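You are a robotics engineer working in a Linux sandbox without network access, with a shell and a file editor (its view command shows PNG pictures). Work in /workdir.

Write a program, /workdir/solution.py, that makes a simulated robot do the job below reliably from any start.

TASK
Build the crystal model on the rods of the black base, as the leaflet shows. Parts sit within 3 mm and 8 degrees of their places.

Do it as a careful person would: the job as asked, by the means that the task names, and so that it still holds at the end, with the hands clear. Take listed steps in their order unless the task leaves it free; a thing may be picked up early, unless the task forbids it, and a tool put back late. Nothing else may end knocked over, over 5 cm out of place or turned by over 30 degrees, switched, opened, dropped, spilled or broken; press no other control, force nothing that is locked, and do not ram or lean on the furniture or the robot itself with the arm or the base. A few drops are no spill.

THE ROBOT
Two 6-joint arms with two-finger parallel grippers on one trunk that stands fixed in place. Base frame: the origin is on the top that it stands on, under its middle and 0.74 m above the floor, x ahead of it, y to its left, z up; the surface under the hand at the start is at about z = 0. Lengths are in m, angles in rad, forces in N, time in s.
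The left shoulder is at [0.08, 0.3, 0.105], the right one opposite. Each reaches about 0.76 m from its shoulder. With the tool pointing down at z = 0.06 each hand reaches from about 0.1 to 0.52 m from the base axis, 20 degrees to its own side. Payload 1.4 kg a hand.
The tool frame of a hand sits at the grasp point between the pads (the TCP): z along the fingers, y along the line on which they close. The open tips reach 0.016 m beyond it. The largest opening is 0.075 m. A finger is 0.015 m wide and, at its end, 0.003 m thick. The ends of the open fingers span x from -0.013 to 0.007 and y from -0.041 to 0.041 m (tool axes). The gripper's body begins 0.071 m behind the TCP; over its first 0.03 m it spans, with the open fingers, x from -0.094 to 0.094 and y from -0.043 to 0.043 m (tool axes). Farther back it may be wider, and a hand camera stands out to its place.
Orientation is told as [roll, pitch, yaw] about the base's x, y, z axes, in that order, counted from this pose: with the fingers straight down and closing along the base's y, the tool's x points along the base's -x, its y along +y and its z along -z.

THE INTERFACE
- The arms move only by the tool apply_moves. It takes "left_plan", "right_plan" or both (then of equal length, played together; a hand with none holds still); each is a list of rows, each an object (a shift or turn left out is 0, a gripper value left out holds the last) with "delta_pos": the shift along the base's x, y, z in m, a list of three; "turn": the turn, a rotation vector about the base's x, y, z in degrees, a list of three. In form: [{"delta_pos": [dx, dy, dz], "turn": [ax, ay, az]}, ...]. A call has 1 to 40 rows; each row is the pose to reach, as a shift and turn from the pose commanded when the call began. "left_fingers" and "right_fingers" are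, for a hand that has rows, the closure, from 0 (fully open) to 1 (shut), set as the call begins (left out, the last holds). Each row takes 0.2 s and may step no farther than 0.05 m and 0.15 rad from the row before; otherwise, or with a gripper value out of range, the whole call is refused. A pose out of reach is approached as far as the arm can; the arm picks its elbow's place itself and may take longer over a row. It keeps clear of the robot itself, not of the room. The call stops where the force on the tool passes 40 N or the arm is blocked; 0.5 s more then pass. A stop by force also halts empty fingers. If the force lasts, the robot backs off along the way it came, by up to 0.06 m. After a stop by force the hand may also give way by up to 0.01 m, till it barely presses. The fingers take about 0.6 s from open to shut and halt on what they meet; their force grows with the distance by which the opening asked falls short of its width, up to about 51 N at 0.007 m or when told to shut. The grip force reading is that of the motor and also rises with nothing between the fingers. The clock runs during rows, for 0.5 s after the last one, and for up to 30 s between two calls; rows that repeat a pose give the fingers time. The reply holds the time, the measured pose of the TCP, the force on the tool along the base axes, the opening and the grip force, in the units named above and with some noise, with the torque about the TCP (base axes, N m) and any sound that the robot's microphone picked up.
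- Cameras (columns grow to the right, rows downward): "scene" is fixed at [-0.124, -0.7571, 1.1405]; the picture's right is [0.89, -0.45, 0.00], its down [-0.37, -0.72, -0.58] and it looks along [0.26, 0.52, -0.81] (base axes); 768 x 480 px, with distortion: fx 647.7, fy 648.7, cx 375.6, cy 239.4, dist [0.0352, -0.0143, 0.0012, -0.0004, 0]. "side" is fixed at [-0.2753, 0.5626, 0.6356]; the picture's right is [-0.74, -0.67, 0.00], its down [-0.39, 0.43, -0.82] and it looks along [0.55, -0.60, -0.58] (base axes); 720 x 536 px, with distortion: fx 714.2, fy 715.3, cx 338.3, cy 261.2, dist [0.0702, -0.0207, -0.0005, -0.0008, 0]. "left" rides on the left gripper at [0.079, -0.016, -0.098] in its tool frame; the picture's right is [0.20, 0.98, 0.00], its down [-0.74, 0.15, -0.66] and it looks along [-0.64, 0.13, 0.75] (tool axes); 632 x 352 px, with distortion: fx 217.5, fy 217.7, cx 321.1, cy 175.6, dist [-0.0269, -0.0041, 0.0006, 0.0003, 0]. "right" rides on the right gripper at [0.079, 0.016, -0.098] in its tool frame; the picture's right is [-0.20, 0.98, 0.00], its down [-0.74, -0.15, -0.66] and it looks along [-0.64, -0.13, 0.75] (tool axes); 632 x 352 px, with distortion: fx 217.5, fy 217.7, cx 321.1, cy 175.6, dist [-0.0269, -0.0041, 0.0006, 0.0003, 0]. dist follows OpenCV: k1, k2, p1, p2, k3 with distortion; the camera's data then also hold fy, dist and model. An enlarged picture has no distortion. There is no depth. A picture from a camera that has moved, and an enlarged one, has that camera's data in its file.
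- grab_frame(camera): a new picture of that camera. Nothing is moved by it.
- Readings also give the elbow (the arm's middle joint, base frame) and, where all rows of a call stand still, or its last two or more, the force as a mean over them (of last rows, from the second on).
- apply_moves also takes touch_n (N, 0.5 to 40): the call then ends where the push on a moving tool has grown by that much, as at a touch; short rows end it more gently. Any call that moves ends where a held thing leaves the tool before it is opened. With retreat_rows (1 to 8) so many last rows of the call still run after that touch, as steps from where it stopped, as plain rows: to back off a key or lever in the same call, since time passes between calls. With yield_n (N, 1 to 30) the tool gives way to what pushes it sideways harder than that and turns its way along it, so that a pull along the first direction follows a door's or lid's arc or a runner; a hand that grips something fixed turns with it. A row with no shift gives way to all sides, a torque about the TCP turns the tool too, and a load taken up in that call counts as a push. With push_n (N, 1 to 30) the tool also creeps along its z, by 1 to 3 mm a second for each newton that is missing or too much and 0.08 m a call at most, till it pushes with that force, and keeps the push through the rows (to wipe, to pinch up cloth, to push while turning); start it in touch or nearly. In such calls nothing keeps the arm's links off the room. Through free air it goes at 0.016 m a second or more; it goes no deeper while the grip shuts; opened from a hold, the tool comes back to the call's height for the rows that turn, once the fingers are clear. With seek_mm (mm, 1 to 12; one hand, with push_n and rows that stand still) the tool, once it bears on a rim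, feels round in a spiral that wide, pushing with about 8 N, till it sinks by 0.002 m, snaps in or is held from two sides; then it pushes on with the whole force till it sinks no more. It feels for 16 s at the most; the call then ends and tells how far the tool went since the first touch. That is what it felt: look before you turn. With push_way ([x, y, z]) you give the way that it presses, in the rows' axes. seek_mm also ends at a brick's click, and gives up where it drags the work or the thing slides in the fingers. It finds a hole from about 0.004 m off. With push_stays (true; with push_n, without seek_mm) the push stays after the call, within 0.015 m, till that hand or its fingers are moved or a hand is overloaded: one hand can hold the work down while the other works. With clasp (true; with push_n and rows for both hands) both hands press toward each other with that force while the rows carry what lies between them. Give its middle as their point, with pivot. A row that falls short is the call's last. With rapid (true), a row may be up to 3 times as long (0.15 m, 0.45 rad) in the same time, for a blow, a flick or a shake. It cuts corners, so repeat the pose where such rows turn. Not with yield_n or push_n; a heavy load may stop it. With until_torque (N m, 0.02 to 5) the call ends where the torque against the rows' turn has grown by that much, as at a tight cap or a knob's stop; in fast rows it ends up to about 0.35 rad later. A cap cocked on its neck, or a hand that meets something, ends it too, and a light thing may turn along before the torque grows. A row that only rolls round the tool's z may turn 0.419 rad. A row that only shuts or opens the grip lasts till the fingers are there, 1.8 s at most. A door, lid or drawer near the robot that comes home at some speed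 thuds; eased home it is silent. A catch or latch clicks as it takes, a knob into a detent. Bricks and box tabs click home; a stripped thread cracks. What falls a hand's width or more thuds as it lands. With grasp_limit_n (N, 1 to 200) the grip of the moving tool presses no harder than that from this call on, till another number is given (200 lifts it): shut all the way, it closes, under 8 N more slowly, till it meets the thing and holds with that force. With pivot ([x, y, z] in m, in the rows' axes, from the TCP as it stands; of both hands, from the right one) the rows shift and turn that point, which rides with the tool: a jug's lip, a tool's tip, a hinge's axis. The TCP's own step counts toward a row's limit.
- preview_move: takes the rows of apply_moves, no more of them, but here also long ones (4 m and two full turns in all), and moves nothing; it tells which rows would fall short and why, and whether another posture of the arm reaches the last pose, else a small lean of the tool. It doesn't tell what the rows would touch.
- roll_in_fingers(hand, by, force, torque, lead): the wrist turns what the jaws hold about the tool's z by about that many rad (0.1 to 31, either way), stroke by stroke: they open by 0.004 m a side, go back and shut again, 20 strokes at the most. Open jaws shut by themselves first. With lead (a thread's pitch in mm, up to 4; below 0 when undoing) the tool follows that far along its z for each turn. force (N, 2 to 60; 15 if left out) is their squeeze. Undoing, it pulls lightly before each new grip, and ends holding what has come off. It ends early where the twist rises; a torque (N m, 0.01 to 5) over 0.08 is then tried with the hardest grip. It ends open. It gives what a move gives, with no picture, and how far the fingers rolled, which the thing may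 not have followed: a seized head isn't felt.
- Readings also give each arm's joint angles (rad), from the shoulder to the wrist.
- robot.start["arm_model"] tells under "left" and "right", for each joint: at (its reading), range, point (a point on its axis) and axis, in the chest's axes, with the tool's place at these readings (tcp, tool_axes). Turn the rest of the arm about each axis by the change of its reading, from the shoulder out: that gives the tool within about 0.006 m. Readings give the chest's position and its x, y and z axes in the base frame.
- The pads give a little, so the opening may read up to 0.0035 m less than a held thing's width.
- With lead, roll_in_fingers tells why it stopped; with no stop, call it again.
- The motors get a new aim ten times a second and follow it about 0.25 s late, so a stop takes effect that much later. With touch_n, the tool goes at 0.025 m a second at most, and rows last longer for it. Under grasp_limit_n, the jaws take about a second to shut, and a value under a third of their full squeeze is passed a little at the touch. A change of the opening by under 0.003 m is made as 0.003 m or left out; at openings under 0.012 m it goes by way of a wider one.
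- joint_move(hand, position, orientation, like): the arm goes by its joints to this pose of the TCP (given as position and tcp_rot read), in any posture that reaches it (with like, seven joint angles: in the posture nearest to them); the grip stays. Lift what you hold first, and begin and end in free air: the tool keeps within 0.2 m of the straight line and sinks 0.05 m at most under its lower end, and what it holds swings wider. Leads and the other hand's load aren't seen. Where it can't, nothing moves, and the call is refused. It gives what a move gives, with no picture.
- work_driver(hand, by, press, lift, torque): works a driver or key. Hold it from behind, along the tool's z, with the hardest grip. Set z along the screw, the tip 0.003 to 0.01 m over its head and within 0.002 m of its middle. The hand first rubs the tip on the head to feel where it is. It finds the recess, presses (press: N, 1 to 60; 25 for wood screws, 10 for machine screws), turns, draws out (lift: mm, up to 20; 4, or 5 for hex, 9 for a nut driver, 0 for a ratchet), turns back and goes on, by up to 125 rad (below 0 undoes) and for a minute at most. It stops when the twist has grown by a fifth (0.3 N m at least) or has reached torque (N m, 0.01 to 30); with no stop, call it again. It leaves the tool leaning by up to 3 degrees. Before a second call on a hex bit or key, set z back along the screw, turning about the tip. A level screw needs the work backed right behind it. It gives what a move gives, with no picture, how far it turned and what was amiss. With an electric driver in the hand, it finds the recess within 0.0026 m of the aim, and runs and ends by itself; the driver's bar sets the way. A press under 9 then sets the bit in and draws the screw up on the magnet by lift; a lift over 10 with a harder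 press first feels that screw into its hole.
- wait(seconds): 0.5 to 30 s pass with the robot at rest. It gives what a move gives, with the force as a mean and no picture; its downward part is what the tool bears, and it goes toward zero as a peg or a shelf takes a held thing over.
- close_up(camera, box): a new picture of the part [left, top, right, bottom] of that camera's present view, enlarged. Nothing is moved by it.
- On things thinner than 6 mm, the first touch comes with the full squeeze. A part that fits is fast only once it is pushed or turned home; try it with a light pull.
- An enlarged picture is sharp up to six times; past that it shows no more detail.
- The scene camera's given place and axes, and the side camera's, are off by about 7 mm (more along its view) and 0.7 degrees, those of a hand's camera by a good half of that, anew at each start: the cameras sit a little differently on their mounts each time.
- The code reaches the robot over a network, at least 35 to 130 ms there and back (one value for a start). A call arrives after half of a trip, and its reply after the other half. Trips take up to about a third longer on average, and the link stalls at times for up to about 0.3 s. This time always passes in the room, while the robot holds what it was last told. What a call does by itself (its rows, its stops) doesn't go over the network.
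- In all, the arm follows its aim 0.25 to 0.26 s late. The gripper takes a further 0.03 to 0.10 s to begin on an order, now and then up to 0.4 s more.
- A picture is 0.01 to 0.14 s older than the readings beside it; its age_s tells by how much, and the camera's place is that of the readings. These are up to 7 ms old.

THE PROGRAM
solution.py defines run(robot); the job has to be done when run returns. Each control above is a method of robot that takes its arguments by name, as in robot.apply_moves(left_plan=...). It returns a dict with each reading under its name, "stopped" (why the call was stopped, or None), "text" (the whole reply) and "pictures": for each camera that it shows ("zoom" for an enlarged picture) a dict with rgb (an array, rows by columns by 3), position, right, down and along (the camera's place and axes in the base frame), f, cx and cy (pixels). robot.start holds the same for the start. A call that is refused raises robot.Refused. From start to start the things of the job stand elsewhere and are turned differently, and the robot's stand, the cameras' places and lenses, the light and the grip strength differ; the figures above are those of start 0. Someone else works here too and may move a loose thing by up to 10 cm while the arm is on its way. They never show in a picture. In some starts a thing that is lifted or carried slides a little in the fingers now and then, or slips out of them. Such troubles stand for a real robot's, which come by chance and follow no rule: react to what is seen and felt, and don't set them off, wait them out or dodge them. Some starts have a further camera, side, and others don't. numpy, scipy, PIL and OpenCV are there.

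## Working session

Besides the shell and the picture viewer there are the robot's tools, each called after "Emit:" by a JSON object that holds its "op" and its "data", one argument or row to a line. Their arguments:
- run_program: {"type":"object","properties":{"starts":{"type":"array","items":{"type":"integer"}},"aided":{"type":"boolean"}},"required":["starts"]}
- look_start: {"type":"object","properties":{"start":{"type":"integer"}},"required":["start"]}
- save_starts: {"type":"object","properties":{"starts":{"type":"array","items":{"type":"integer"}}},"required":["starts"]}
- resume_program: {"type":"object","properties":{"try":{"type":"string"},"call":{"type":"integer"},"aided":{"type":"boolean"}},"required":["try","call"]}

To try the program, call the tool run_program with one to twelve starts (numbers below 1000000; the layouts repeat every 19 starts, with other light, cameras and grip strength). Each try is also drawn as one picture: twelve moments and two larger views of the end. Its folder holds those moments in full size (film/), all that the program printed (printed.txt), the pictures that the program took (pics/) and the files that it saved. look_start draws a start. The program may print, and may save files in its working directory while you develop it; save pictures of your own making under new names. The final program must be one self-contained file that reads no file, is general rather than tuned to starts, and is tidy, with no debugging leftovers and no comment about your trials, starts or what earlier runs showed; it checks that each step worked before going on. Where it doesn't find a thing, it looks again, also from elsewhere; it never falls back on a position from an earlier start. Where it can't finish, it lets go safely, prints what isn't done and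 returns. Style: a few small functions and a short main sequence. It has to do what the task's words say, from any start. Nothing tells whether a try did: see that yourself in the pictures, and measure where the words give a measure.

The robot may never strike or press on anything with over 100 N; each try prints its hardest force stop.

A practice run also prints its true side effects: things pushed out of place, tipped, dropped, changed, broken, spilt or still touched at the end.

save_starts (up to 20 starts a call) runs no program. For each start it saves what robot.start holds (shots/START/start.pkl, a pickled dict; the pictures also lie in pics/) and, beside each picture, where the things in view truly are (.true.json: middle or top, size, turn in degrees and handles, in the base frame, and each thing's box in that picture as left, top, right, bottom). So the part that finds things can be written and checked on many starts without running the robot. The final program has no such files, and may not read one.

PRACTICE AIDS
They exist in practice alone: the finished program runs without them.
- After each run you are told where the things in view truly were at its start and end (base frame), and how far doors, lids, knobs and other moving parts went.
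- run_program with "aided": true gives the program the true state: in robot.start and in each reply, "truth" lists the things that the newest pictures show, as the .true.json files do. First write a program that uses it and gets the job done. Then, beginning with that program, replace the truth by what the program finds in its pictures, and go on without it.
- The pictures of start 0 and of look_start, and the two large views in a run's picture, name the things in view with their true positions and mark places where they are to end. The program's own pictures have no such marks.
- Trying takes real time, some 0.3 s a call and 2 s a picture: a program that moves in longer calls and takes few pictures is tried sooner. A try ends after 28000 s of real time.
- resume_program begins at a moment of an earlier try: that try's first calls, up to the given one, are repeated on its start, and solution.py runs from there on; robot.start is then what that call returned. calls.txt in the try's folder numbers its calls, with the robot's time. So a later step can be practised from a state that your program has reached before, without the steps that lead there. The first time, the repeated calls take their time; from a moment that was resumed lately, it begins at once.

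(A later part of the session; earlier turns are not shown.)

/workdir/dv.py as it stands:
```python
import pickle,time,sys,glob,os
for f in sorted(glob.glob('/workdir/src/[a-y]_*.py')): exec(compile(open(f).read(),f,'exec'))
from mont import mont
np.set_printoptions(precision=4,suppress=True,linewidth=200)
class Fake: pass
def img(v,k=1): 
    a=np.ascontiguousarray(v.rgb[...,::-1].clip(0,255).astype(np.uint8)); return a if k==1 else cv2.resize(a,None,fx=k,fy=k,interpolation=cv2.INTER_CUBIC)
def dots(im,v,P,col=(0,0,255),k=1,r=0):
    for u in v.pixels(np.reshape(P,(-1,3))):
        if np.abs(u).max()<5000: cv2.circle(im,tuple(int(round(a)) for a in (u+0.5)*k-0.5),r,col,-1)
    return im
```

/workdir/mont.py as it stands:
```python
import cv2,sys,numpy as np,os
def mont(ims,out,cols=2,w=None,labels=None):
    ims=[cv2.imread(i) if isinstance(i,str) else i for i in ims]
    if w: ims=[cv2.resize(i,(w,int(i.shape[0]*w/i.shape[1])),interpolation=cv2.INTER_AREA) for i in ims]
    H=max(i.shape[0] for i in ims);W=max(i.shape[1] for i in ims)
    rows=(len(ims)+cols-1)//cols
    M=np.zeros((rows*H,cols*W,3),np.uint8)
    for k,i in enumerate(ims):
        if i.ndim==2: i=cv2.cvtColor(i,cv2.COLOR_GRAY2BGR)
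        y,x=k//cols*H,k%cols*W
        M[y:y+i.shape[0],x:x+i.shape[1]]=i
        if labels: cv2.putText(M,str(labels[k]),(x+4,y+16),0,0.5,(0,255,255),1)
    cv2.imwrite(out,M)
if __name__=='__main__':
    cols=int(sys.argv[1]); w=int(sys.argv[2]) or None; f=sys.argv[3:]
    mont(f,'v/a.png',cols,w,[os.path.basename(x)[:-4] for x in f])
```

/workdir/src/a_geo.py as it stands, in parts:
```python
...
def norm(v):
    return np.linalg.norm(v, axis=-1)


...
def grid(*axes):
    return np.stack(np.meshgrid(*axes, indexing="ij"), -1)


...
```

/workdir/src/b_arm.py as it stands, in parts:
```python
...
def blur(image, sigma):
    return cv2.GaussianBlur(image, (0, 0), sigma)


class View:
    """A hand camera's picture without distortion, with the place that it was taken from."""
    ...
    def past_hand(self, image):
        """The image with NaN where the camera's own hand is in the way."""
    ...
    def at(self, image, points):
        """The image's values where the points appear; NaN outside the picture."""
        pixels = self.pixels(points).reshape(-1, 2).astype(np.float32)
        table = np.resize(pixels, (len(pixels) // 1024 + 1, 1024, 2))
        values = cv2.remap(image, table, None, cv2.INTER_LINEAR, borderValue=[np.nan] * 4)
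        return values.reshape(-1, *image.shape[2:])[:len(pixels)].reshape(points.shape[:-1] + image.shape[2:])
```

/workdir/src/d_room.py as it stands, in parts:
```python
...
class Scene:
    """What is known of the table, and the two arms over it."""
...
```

Emit:
{"op": "run_program", "data": {
  "starts": [19,20,21,22,23,26],
  "aided": true
}}

```text
start 19: the program ran to its end; ended at 140 s after 74 calls; force stops 0; side effects: none; picture: runs/008_start19/film.png
truly, at the start (base frame, m): model base middle [0.305, -0.042, 0.067], turned -86.0 degrees; green ball middle [0.402, 0.246, 0.017], turned -105.0 degrees; green ball middle [0.2, 0.155, 0.029], turned -145.0 degrees; white spacer middle [0.297, 0.098, 0.04], turned -88.0 degrees; green ball middle [0.171, -0.004, 0.017], turned 170.0 degrees; green ball middle [0.261, 0.383, 0.017], turned -167.0 degrees; white spacer middle [0.295, 0.158, 0.04], turned -88.0 degrees; green ball middle [0.244, -0.237, 0.029], turned 56.0 degrees; green ball middle [0.175, -0.095, 0.017], turned 71.0 degrees; white spacer middle [0.298, -0.343, 0.04], turned -100.0 degrees; green ball middle [0.37, -0.247, 0.017], turned 132.0 degrees; green ball middle [0.167, -0.31, 0.017], turned -74.0 degrees; white spacer middle [0.309, -0.284, 0.04], turned -100.0 degrees; orange spacer middle [0.403, 0.322, 0.023], turned -121.0 degrees; purple ball middle [0.206, -0.44, 0.015], turned 60.0 degrees; peg board middle [0.269, -0.307, 0.012], turned -100.0 degrees
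truly, at the end (base frame, m): model base middle [0.305, -0.042, 0.067], turned -86.0 degrees; green ball middle [0.402, 0.246, 0.017], turned -105.0 degrees; green ball middle [0.2, 0.155, 0.029], turned -145.0 degrees; white spacer middle [0.297, 0.098, 0.04], turned -88.0 degrees; green ball middle [0.171, -0.004, 0.017], turned 170.0 degrees; green ball middle [0.261, 0.383, 0.017], turned -167.0 degrees; white spacer middle [0.295, 0.158, 0.04], turned -88.0 degrees; green ball middle [0.244, -0.237, 0.029], turned 56.0 degrees; green ball middle [0.175, -0.095, 0.017], turned 71.0 degrees; white spacer middle [0.298, -0.343, 0.04], turned -100.0 degrees; green ball middle [0.37, -0.247, 0.017], turned 132.0 degrees; green ball middle [0.167, -0.31, 0.017], turned -74.0 degrees; white spacer middle [0.309, -0.284, 0.04], turned -100.0 degrees; orange spacer middle [0.403, 0.322, 0.023], turned -121.0 degrees; purple ball middle [0.206, -0.44, 0.015], turned 60.0 degrees; peg board middle [0.269, -0.307, 0.012], turned -100.0 degrees

start 20: the program ran to its end; ended at 141 s after 74 calls; force stops 0; side effects: none; picture: runs/008_start20/film.png
truly, at the start (base frame, m): model base middle [0.441, 0.005, 0.067], turned -100.0 degrees; green ball middle [0.366, 0.382, 0.029], turned 8.0 degrees; green ball middle [0.455, 0.359, 0.017], turned 37.0 degrees; white spacer middle [0.363, 0.2, 0.04], turned -100.0 degrees; green ball middle [0.284, 0.091, 0.017], turned 104.0 degrees; green ball middle [0.505, 0.212, 0.017], turned 107.0 degrees; white spacer middle [0.373, 0.259, 0.04], turned -100.0 degrees; green ball middle [0.312, -0.088, 0.017], turned 28.0 degrees; green ball middle [0.279, -0.208, 0.017], turned 97.0 degrees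; white spacer middle [0.48, -0.255, 0.04], turned -93.0 degrees; green ball middle [0.364, -0.363, 0.017], turned 43.0 degrees; green ball middle [0.449, -0.42, 0.017], turned -168.0 degrees; white spacer middle [0.483, -0.195, 0.04], turned -93.0 degrees; orange spacer middle [0.252, 0.286, 0.006], turned -88.0 degrees; purple ball middle [0.396, -0.199, 0.027], turned 18.0 degrees; peg board middle [0.344, 0.295, 0.012], turned -100.0 degrees
truly, at the end (base frame, m): model base middle [0.441, 0.005, 0.067], turned -100.0 degrees; green ball middle [0.366, 0.382, 0.029], turned 8.0 degrees; green ball middle [0.455, 0.359, 0.017], turned 37.0 degrees; white spacer middle [0.363, 0.2, 0.04], turned -100.0 degrees; green ball middle [0.284, 0.091, 0.017], turned 104.0 degrees; green ball middle [0.505, 0.212, 0.017], turned 107.0 degrees; white spacer middle [0.373, 0.259, 0.04], turned -100.0 degrees; green ball middle [0.312, -0.088, 0.017], turned 28.0 degrees; green ball middle [0.279, -0.208, 0.017], turned 97.0 degrees; white spacer middle [0.48, -0.255, 0.04], turned -93.0 degrees; green ball middle [0.364, -0.363, 0.017], turned 43.0 degrees; green ball middle [0.449, -0.42, 0.017], turned -168.0 degrees; white spacer middle [0.483, -0.195, 0.04], turned -93.0 degrees; orange spacer middle [0.252, 0.286, 0.006], turned -88.0 degrees; purple ball middle [0.396, -0.199, 0.027], turned 18.0 degrees; safety goggles middle [0.635, -0.752, 0.037], turned -75.0 degrees

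start 21: the program ran to its end; ended at 141 s after 74 calls; force stops 0; side effects: none; picture: runs/008_start21/film.png
truly, at the start (base frame, m): model base middle [0.324, 0.048, 0.067], turned 178.0 degrees; green ball middle [0.361, 0.167, 0.017], turned 110.0 degrees; green ball middle [0.293, 0.247, 0.017], turned -155.0 degrees; white spacer middle [0.479, 0.179, 0.04], turned -87.0 degrees; green ball middle [0.318, 0.328, 0.017], turned 93.0 degrees; green ball middle [0.275, 0.173, 0.017], turned 38.0 degrees; white spacer middle [0.475, 0.239, 0.04], turned -87.0 degrees; green ball middle [0.288, -0.191, 0.017], turned -141.0 degrees; green ball middle [0.483, -0.209, 0.017], turned 56.0 degrees; white spacer middle [0.436, -0.24, 0.04], turned -88.0 degrees; green ball middle [0.48, -0.05, 0.017], turned -11.0 degrees; green ball middle [0.501, -0.126, 0.017], turned 170.0 degrees; white spacer middle [0.434, -0.18, 0.04], turned -88.0 degrees; orange spacer middle [0.404, 0.423, 0.023], turned 158.0 degrees; purple ball middle [0.494, 0.031, 0.015], turned 138.0 degrees; peg board middle [0.439, 0.267, 0.012], turned -87.0 degrees
truly, at the end (base frame, m): model base middle [0.324, 0.048, 0.067], turned 178.0 degrees; green ball middle [0.361, 0.167, 0.017], turned 110.0 degrees; green ball middle [0.293, 0.247, 0.017], turned -155.0 degrees; white spacer middle [0.479, 0.179, 0.04], turned -87.0 degrees; green ball middle [0.318, 0.328, 0.017], turned 93.0 degrees; green ball middle [0.275, 0.173, 0.017], turned 38.0 degrees; white spacer middle [0.475, 0.239, 0.04], turned -87.0 degrees; green ball middle [0.288, -0.191, 0.017], turned -141.0 degrees; green ball middle [0.483, -0.209, 0.017], turned 56.0 degrees; white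 spacer middle [0.436, -0.24, 0.04], turned -88.0 degrees; green ball middle [0.48, -0.05, 0.017], turned -11.0 degrees; green ball middle [0.501, -0.126, 0.017], turned 170.0 degrees; white spacer middle [0.434, -0.18, 0.04], turned -88.0 degrees; orange spacer middle [0.404, 0.423, 0.023], turned 158.0 degrees; purple ball middle [0.494, 0.031, 0.015], turned 138.0 degrees; safety goggles middle [0.635, -0.752, 0.037], turned -75.0 degrees

start 22: the program ran to its end; ended at 147 s after 74 calls; force stops 0; side effects: none; picture: runs/008_start22/film.png
truly, at the start (base frame, m): model base middle [0.414, 0.116, 0.067], turned -88.0 degrees; green ball middle [0.414, 0.301, 0.029], turned -17.0 degrees; green ball middle [0.342, 0.549, 0.017], turned -64.0 degrees; white spacer middle [0.46, 0.327, 0.04], turned -89.0 degrees; green ball middle [0.317, 0.363, 0.017], turned -5.0 degrees; green ball middle [0.525, 0.418, 0.017], turned -95.0 degrees; white spacer middle [0.459, 0.387, 0.04], turned -89.0 degrees; green ball middle [0.285, -0.206, 0.017], turned -176.0 degrees; green ball middle [0.286, 0.125, 0.017], turned 73.0 degrees; white spacer middle [0.487, -0.135, 0.04], turned -85.0 degrees; green ball middle [0.345, -0.272, 0.017], turned 168.0 degrees; green ball middle [0.412, -0.103, 0.029], turned -138.0 degrees; white spacer middle [0.481, -0.075, 0.04], turned -85.0 degrees; orange spacer middle [0.284, 0.458, 0.023], turned 0.0 degrees; purple ball middle [0.575, -0.169, 0.015], turned 23.0 degrees; peg board middle [0.449, -0.109, 0.012], turned -85.0 degrees
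truly, at the end (base frame, m): model base middle [0.414, 0.116, 0.067], turned -88.0 degrees; green ball middle [0.414, 0.301, 0.029], turned -17.0 degrees; green ball middle [0.342, 0.549, 0.017], turned -64.0 degrees; white spacer middle [0.46, 0.327, 0.04], turned -89.0 degrees; green ball middle [0.317, 0.363, 0.017], turned -5.0 degrees; green ball middle [0.525, 0.418, 0.017], turned -95.0 degrees; white spacer middle [0.459, 0.387, 0.04], turned -89.0 degrees; green ball middle [0.285, -0.206, 0.017], turned -176.0 degrees; green ball middle [0.286, 0.125, 0.017], turned 73.0 degrees; white spacer middle [0.487, -0.135, 0.04], turned -85.0 degrees; green ball middle [0.345, -0.272, 0.017], turned 168.0 degrees; green ball middle [0.412, -0.103, 0.029], turned -138.0 degrees; white spacer middle [0.481, -0.075, 0.04], turned -85.0 degrees; orange spacer middle [0.284, 0.458, 0.023], turned 0.0 degrees; purple ball middle [0.575, -0.169, 0.015], turned 23.0 degrees; peg board middle [0.423, 0.416, 0.012], turned -89.0 degrees

start 23: the program ran to its end; ended at 151 s after 74 calls; force stops 0; side effects: none; picture: runs/008_start23/film.png
truly, at the start (base frame, m): model base middle [0.353, 0.126, 0.067], turned -90.0 degrees; green ball middle [0.324, 0.519, 0.017], turned -168.0 degrees; green ball middle [0.426, 0.447, 0.029], turned 91.0 degrees; white spacer middle [0.441, 0.272, 0.04], turned -82.0 degrees; green ball middle [0.443, 0.385, 0.029], turned 39.0 degrees; green ball middle [0.262, 0.24, 0.017], turned 65.0 degrees; white spacer middle [0.433, 0.331, 0.04], turned -82.0 degrees; green ball middle [0.313, -0.289, 0.017], turned -170.0 degrees; green ball middle [0.232, 0.031, 0.017], turned -170.0 degrees; white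 spacer middle [0.39, -0.15, 0.04], turned -90.0 degrees; green ball middle [0.251, -0.141, 0.017], turned -89.0 degrees; green ball middle [0.441, 0.014, 0.017], turned -91.0 degrees; white spacer middle [0.39, -0.09, 0.04], turned -90.0 degrees; orange spacer middle [0.228, 0.463, 0.023], turned 28.0 degrees; purple ball middle [0.394, -0.27, 0.016], turned 64.0 degrees; peg board middle [0.355, -0.12, 0.012], turned -90.0 degrees
truly, at the end (base frame, m): model base middle [0.353, 0.126, 0.067], turned -90.0 degrees; green ball middle [0.324, 0.519, 0.017], turned -168.0 degrees; green ball middle [0.426, 0.447, 0.029], turned 91.0 degrees; white spacer middle [0.441, 0.272, 0.04], turned -82.0 degrees; green ball middle [0.443, 0.385, 0.029], turned 39.0 degrees; green ball middle [0.262, 0.24, 0.017], turned 65.0 degrees; white spacer middle [0.433, 0.331, 0.04], turned -82.0 degrees; green ball middle [0.313, -0.289, 0.017], turned -170.0 degrees; green ball middle [0.232, 0.031, 0.017], turned -170.0 degrees; white spacer middle [0.39, -0.15, 0.04], turned -90.0 degrees; green ball middle [0.251, -0.141, 0.017], turned -89.0 degrees; green ball middle [0.441, 0.014, 0.017], turned -91.0 degrees; white spacer middle [0.39, -0.09, 0.04], turned -90.0 degrees; orange spacer middle [0.228, 0.463, 0.023], turned 28.0 degrees; purple ball middle [0.394, -0.27, 0.016], turned 64.0 degrees; safety goggles middle [0.585, -0.652, 0.037], turned -75.0 degrees

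start 26: the program ran to its end; ended at 135 s after 74 calls; force stops 0; side effects: none; picture: runs/008_start26/film.png
truly, at the start (base frame, m): model base middle [0.256, -0.033, 0.067], turned -86.0 degrees; green ball middle [0.19, 0.161, 0.017], turned -144.0 degrees; green ball middle [0.294, 0.325, 0.029], turned 65.0 degrees; white spacer middle [0.317, 0.157, 0.04], turned -84.0 degrees; green ball middle [0.158, 0.337, 0.017], turned 77.0 degrees; green ball middle [0.126, -0.04, 0.017], turned -61.0 degrees; white spacer middle [0.31, 0.217, 0.04], turned -84.0 degrees; green ball middle [0.164, -0.171, 0.017], turned 77.0 degrees; green ball middle [0.365, -0.278, 0.017], turned -102.0 degrees; white spacer middle [0.29, -0.3, 0.04], turned -90.0 degrees; green ball middle [0.34, -0.171, 0.017], turned 28.0 degrees; green ball middle [0.144, -0.402, 0.017], turned 13.0 degrees; white spacer middle [0.29, -0.24, 0.04], turned -90.0 degrees; orange spacer middle [0.367, -0.001, 0.023], turned -26.0 degrees; purple ball middle [0.321, -0.466, 0.016], turned -167.0 degrees; peg board middle [0.272, 0.242, 0.012], turned -84.0 degrees
truly, at the end (base frame, m): model base middle [0.256, -0.033, 0.067], turned -86.0 degrees; green ball middle [0.19, 0.161, 0.017], turned -144.0 degrees; green ball middle [0.294, 0.325, 0.029], turned 65.0 degrees; white spacer middle [0.317, 0.157, 0.04], turned -84.0 degrees; green ball middle [0.158, 0.337, 0.017], turned 77.0 degrees; green ball middle [0.126, -0.04, 0.017], turned -61.0 degrees; white spacer middle [0.31, 0.217, 0.04], turned -84.0 degrees; green ball middle [0.164, -0.171, 0.017], turned 77.0 degrees; green ball middle [0.365, -0.278, 0.017], turned -102.0 degrees; white spacer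 middle [0.29, -0.3, 0.04], turned -90.0 degrees; green ball middle [0.34, -0.171, 0.017], turned 28.0 degrees; green ball middle [0.144, -0.402, 0.017], turned 13.0 degrees; white spacer middle [0.29, -0.24, 0.04], turned -90.0 degrees; orange spacer middle [0.367, -0.001, 0.023], turned -26.0 degrees; purple ball middle [0.321, -0.466, 0.016], turned -167.0 degrees; peg board middle [0.255, -0.27, 0.012], turned -90.0 degrees
```

```bash
cd /workdir; for d in runs/008*; do echo $d; cut -c1-330 $d/out.txt | sed 's/array//g; s/  */ /g'; done; ls runs/008_start19/pics | head -14; cat >> dv.py <<'E'
import json
class Log:
    def __init__(s,run):
        s.dir=run if os.path.isdir(run) else glob.glob(f'/workdir/runs/{run}*')[0]
        d=pickle.load(open(s.dir+'/log.pkl','rb')); s.events=d['events']; s.calls=d['calls']; s.start=d['start']
        s.n=int(s.dir.split('start')[1].strip('/')); rb=Fake(); rb.start=s.start; s.scene=Scene(rb); s.arm={a.name:a for a in s.scene.arms}
        s.truth0={}
        for f in glob.glob(f'/workdir/shots/{s.n%19}/pics/*.true.json'):
            for t in json.load(open(f))['things']: s.truth0[(t['name'],tuple(t['centre']))]=t
        s.truth0=list(s.truth0.values())
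        for e in s.events:
            if 'scene' in e: s.use(e); break
    def use(s,e):
        c=e['scene']; s.scene.base=c['base']; s.scene.leaflet=c['leaflet']; s.scene.boards=c['boards']
        for a in c['arms']:
            A=s.arm[a['ARM']]; A.offsets=a['offsets']; A.mount_error=a['mount']; A.read=a['q']-a['offsets']; A.opening=a['opening']
        s.scene.parts=[s.part(p) for p in c['parts']]
    def part(s,p):
        P=Part.__new__(Part); P.__dict__.update({k:v for k,v in p.items() if k!='TYPE'}); P.kind={k.name:k for k in KINDS}[p['kind']]; return P
    def view(s,d,logged=False):
        m=d['VIEW']; f=glob.glob(f"{s.dir}/pics/{m['call']+1:03d}_*.png") or glob.glob(f"{s.dir}/pics/{m['call']:03d}_*.png")
        f=glob.glob(f"{s.dir}/pics/{m['call']+PICOFF:03d}_*.png")
        a=s.arm[d['arm']]; a.opening=d['opening']; v=View(a,dict(m,rgb=cv2.imread(f[0])[...,::-1].copy())); v.meta=m; v.truth=m.get('truth')
        if logged: v.p,v.R=d['p'],d['R']
        return v
    def ev(s,tag): return [e for e in s.events if e['tag']==tag]
PICOFF=0
E
python3 - <<'E'
from dv import *
L=Log('008_start19'); print([v['VIEW']['call'] for v in L.ev('cal')[0]['views']])
E
```

```text
runs/008_start19
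[5 15s cpu3 real19] base [ 0.2995 -0.0168 -0. 0. 0. 0.0829]
[49 107s cpu18 real142] base [ 0.3207 -0.0449 0. 0. 0. 0.0414] (([-0.2, 0.9, -1. , -3.1, -0.7, -2. ]), ([-5.1, 0.1, 3.1, -1.9, -0.9, 6.6])) (([-2.3, 0.6, -0.5, -0.8, 0.2, -4.5]), ([-3.8, 2.2, 5.1, -8.8, 0.1, 1.1]))
[49 107s cpu18 real143] leaflet [ 0.436 -0.0959 0.045 ]
[74 140s cpu20 real194] end
runs/008_start20
[5 15s cpu3 real17] base [ 0.4518 0.0071 0. -0. -0. -0.1412]
[49 108s cpu18 real145] base [ 0.4404 0.0068 0. 0. 0. -0.181 ] (([ 0.5, 0.5, -0. , 0.7, -0.3, -3.2]), ([ 1.7, -0.6, -0.8, 5.6, 7.3, -3.9])) (([-0.3, 0.3, -0. , 1. , 0.3, -1.1]), ([-3.3, -0.4, 0.8, -9.6, -5.2, 0.7]))
[49 108s cpu19 real145] leaflet [0.5354 0.0308 0. ]
[74 141s cpu20 real189] end
runs/008_start21
[5 15s cpu3 real19] base [ 0.3215 0.0426 0. -0. -0. -0.0502]
[49 106s cpu18 real148] base [ 0.3321 0.0577 0. 0. 0. -0.0114] (([ 2.2, 0. , 0.4, 0.4, 0.5, -0.4]), ([-3. , -0.9, 1.7, -0.9, 8.2, -0.2])) (([ 0.7, 0.3, -0.5, -2.8, 2. , 2. ]), ([-6.5, -0.1, 4.8, -1.6, -0. , -3.1]))
[49 106s cpu19 real148] leaflet [0.5423 0.0367 0.06 ]
[74 141s cpu21 real201] end
runs/008_start22
[5 15s cpu3 real16] base [ 0.41 0.1135 0. -0. 0. 0.0895]
[49 114s cpu18 real151] base [0.4064 0.1202 0. 0. 0. 0.0336] (([ 0. , -0.8, 1.3, 1. , 0.8, -4.1]), ([-2.5, 0.8, 5.1, -3.9, -1.7, -2.6])) (([ 1.2, 1. , -1. , 1.7, -2.7, -0.5]), ([ -1.1, 0. , 1.1, -3.7, -11.7, 3.4]))
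[49 114s cpu18 real151] leaflet [0.5282 0.1292 0.015 ]
[74 147s cpu20 real195] end
runs/008_start23
[5 15s cpu3 real19] base [ 0.3395 0.1279 -0. 0. 0. -0.0054]
[49 114s cpu18 real153] base [0.3607 0.1294 0. 0. 0. 0.0103] (([ 0.1, -0.2, -0.4, -1.1, 1.7, 0.1]), ([-2.2, 1.8, -1.8, 1.3, -8.9, -0.7])) (([-0.3, 1.2, -0.8, -0.4, -0.2, -1. ]), ([ 0.6, -0.2, 1.2, -0.4, 3.7, -1.3]))
[49 114s cpu19 real153] leaflet [0.4944 0.1534 0.015 ]
[74 151s cpu21 real205] end
runs/008_start26
[5 15s cpu3 real19] base [ 0.2648 -0.042 0. -0. -0. 0.0444]
[49 100s cpu19 real136] base [ 0.2554 -0.0301 0. 0. 0. 0.0894] (([ 2.9, 0.4, 1. , 2.6, -2.6, 0.1]), ([-2.2, 0.8, -0.7, 3. , -1.6, 2.8])) (([ 0.8, -0.2, 0.6, -0.8, -1.2, -1.3]), ([-0.1, -1. , 2.6, -4. , 1.7, 1.3]))
[49 100s cpu19 real136] leaflet [ 0.3858 -0.0181 0.045 ]
[74 135s cpu21 real191] end
000_left.json
000_left.png
000_right.json
000_right.png
000_scene.json
000_scene.png
000_side.json
000_side.png
005_zoom.json
005_zoom.png
009_left.json
009_left.png
010_zoom.json
010_zoom.png
[7, 10, 13, 16, 19, 22, 25, 29, 32, 35, 38, 41, 44, 47]
```

```bash
cd /workdir && python3 - <<'E'
s=open('dv.py').read()
a=s.index("        m=d['VIEW']; f=glob"); b=s.index("        a=s.arm[d['arm']]")
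s=s[:a]+"        m=d['VIEW']; f=[s.files[m['call']]]\n"+s[b:]
s=s.replace("        s.truth0={}\n","        s.files=dict(zip([c[0] for c in s.calls if c[3].get('pictures')],[f for f in sorted(glob.glob(s.dir+'/pics/*.png'),key=lambda f:int(os.path.basename(f).split('_')[0])) if not os.path.basename(f).startswith('000')]))\n        s.truth0={}\n")
open('dv.py','w').write(s)
E
python3 - <<'E'
from dv import *
L=Log('008_start19'); print(len(L.files),len(glob.glob(L.dir+'/pics/*.png')))
mont([img(L.view(v)) for v in L.ev('survey')[0]['views']],'v/a.png',3,632)
E
```

```text
41 45
```

View /workdir/v/a.png

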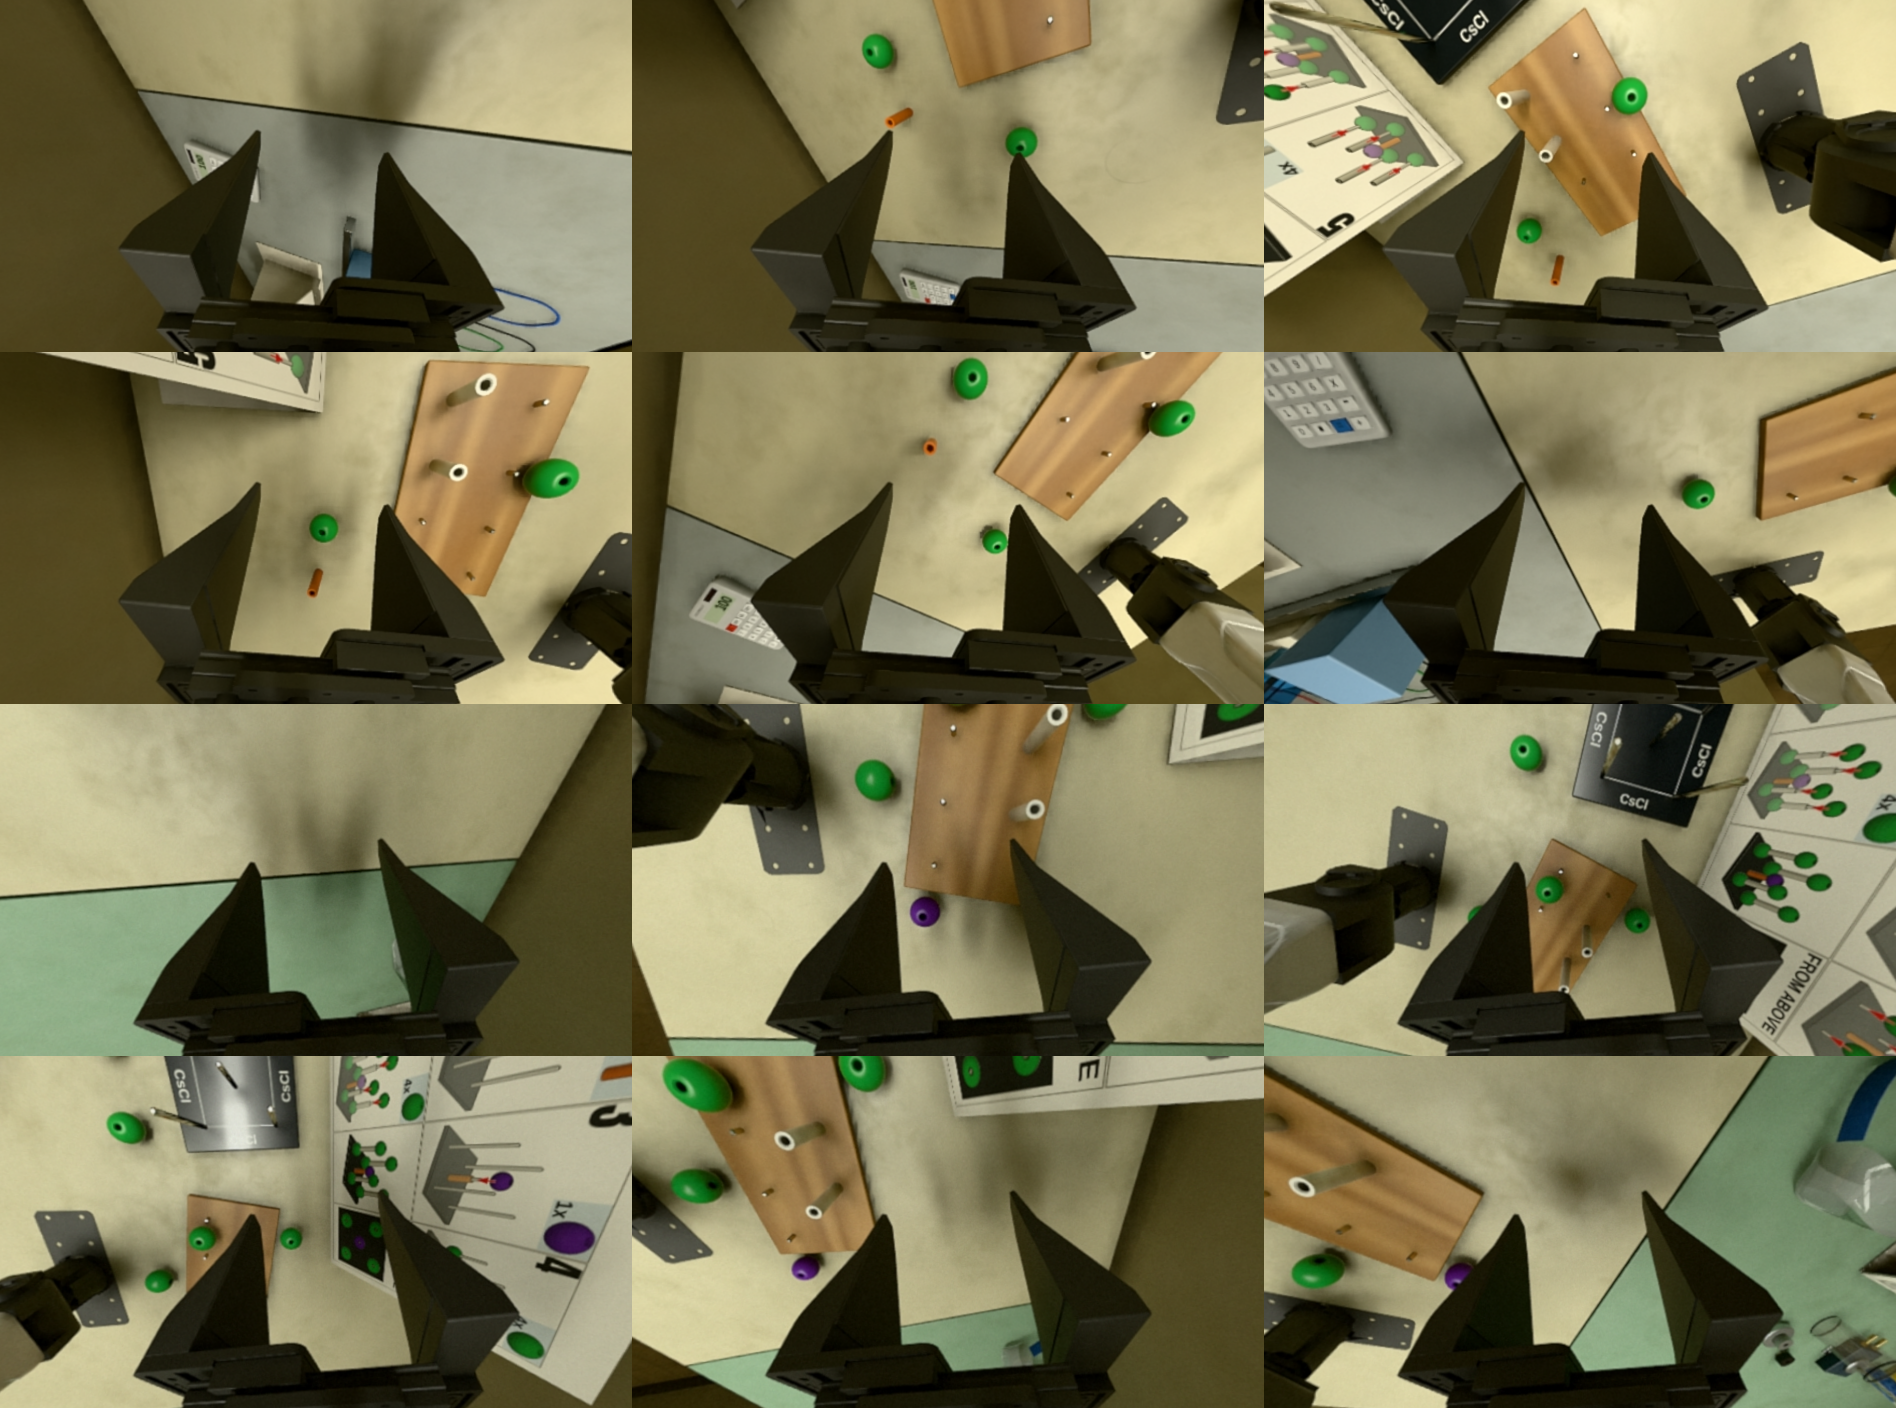

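```bash
cd /workdir && python3 - <<'E'
from dv import *
import collections
# colour statistics of the things, per camera and start
for run in sorted(glob.glob('runs/008*')):
    L=Log(run); V=[L.view(v) for v in L.ev('survey')[0]['views']]; b=L.scene.base
    tb=[t for t in L.truth0 if t['name']=='model base'][0]; sh=np.r_[b[:2]-tb['centre'][:2],0]
    for h in ('left','right'):
        C=collections.defaultdict(list)
        for v in V:
            if v.arm.name!=h: continue
            im=v.past_hand(v.rgb)
            for t in L.truth0:
                c=np.array(t['centre'])+sh
                if t['name']=='white spacer': continue
                if t['name']=='model base': c=np.array([0.2,0.12*v.arm.side,0]); 
                x=v.at(im,c[None])[0]
                if np.isfinite(x).all() and norm(c-v.p)<0.45: C[t['name']].append(x)
        print(L.n,h,{k[:6]:np.median(x,0).astype(int).tolist() for k,x in sorted(C.items())})
E
```

```text
19 left {'green ': [61, 150, 67], 'model ': [191, 183, 137], 'orange': [127, 73, 5]}
19 right {'green ': [11, 91, 15], 'model ': [165, 162, 126], 'peg bo': [152, 117, 64], 'purple': [31, 10, 22]}
20 left {'green ': [19, 108, 31], 'model ': [164, 158, 117], 'orange': [176, 92, 23], 'peg bo': [151, 115, 67]}
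20 right {'green ': [20, 121, 39], 'model ': [203, 194, 155], 'purple': [87, 55, 109]}
21 left {'green ': [25, 132, 37], 'model ': [217, 227, 196], 'orange': [166, 172, 144], 'peg bo': [162, 129, 71], 'purple': [139, 104, 198]}
21 right {'green ': [37, 151, 59], 'purple': [96, 42, 144]}
22 left {'green ': [25, 114, 41], 'model ': [177, 175, 138], 'orange': [88, 45, 3]}
22 right {'green ': [26, 107, 37], 'peg bo': [105, 79, 40], 'purple': [60, 16, 83]}
23 left {'green ': [35, 139, 55], 'model ': [228, 218, 177], 'orange': [122, 71, 22]}
23 right {'green ': [18, 143, 49], 'peg bo': [151, 122, 76], 'purple': [88, 32, 139]}
26 left {'green ': [27, 103, 38], 'model ': [174, 175, 149], 'orange': [150, 75, 3], 'peg bo': [164, 132, 84]}
26 right {'green ': [23, 119, 47], 'model ': [154, 153, 132], 'orange': [100, 55, 10], 'purple': [104, 81, 138]}
```

```bash
cd /workdir && cat > chk.py <<'E'
from dv import *
ims=[]
def tints(rgb):
    r,g,b=np.moveaxis(rgb,-1,0)
    return dict(green=(g-np.maximum(r,b))/(g+25),purple=((r+2*b)/3-g)/(b+25),orange=(2*r-g-b)/(2*r+40),white=np.log(b+20))
for run in ('008_start20','008_start26'):
    L=Log(run); V=[L.view(v) for v in L.ev('survey')[0]['views']+L.ev('cal')[0]['views']]
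    for v in V: v.t={k:v.past_hand(a) for k,a in tints(blur(v.rgb,0.7)).items()}; v.c=v.past_hand(v.rgb)
    G=lambda z:grid(np.arange(0.08,0.62,.0015),np.arange(-.6,.62,.0015),[z])[:,:,0]
    def avg(f,z):
        P=G(z); S=0;W=1e-3
        for v in V:
            a=f(v,P); d=P-v.p; w=(np.clip(-d[...,2]/norm(d),0,1)**2/(norm(d)/0.3)**2)*np.isfinite(a if a.ndim==2 else a[...,0])
            if a.ndim==3: w=w[...,None]
            S=S+np.nan_to_num(a)*w; W=W+w
        return S/W
    show=lambda a:np.uint8(np.clip(a,0,255))[::-1,::-1].copy()
    ims.append(show(avg(lambda v,P:v.at(v.c,P),0.069)[...,::-1]))
    ims.append(show(np.dstack([avg(lambda v,P:np.clip((v.at(v.t[k],P)-lo)/0.2,0,1),z)*255 for k,lo,z in (('purple',0.1,0.02),('green',0.25,0.022),('orange',0.42,0.015))])))
    def ring(v,P):
        a=v.at(v.t['white'],P); m=np.isfinite(a); a=np.nan_to_num(a,nan=0)
        k=[np.roll(a,(round(3.3*np.cos(t)),round(3.3*np.sin(t))),(0,1)) for t in np.arange(8)*np.pi/4]
        o=np.clip(np.min(k,0)-cv2.blur(a,(2,2)),0,0.8); o=cv2.dilate(o,np.ones((5,5))); o[cv2.erode(np.uint8(m),np.ones((11,11)))==0]=np.nan; return o
    ims.append(show(avg(ring,0.069)*400))
mont([ims[i] for i in (0,3,1,4,2,5)],'v/a.png',2)
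E
python3 chk.py
```

```text
(no output)
```

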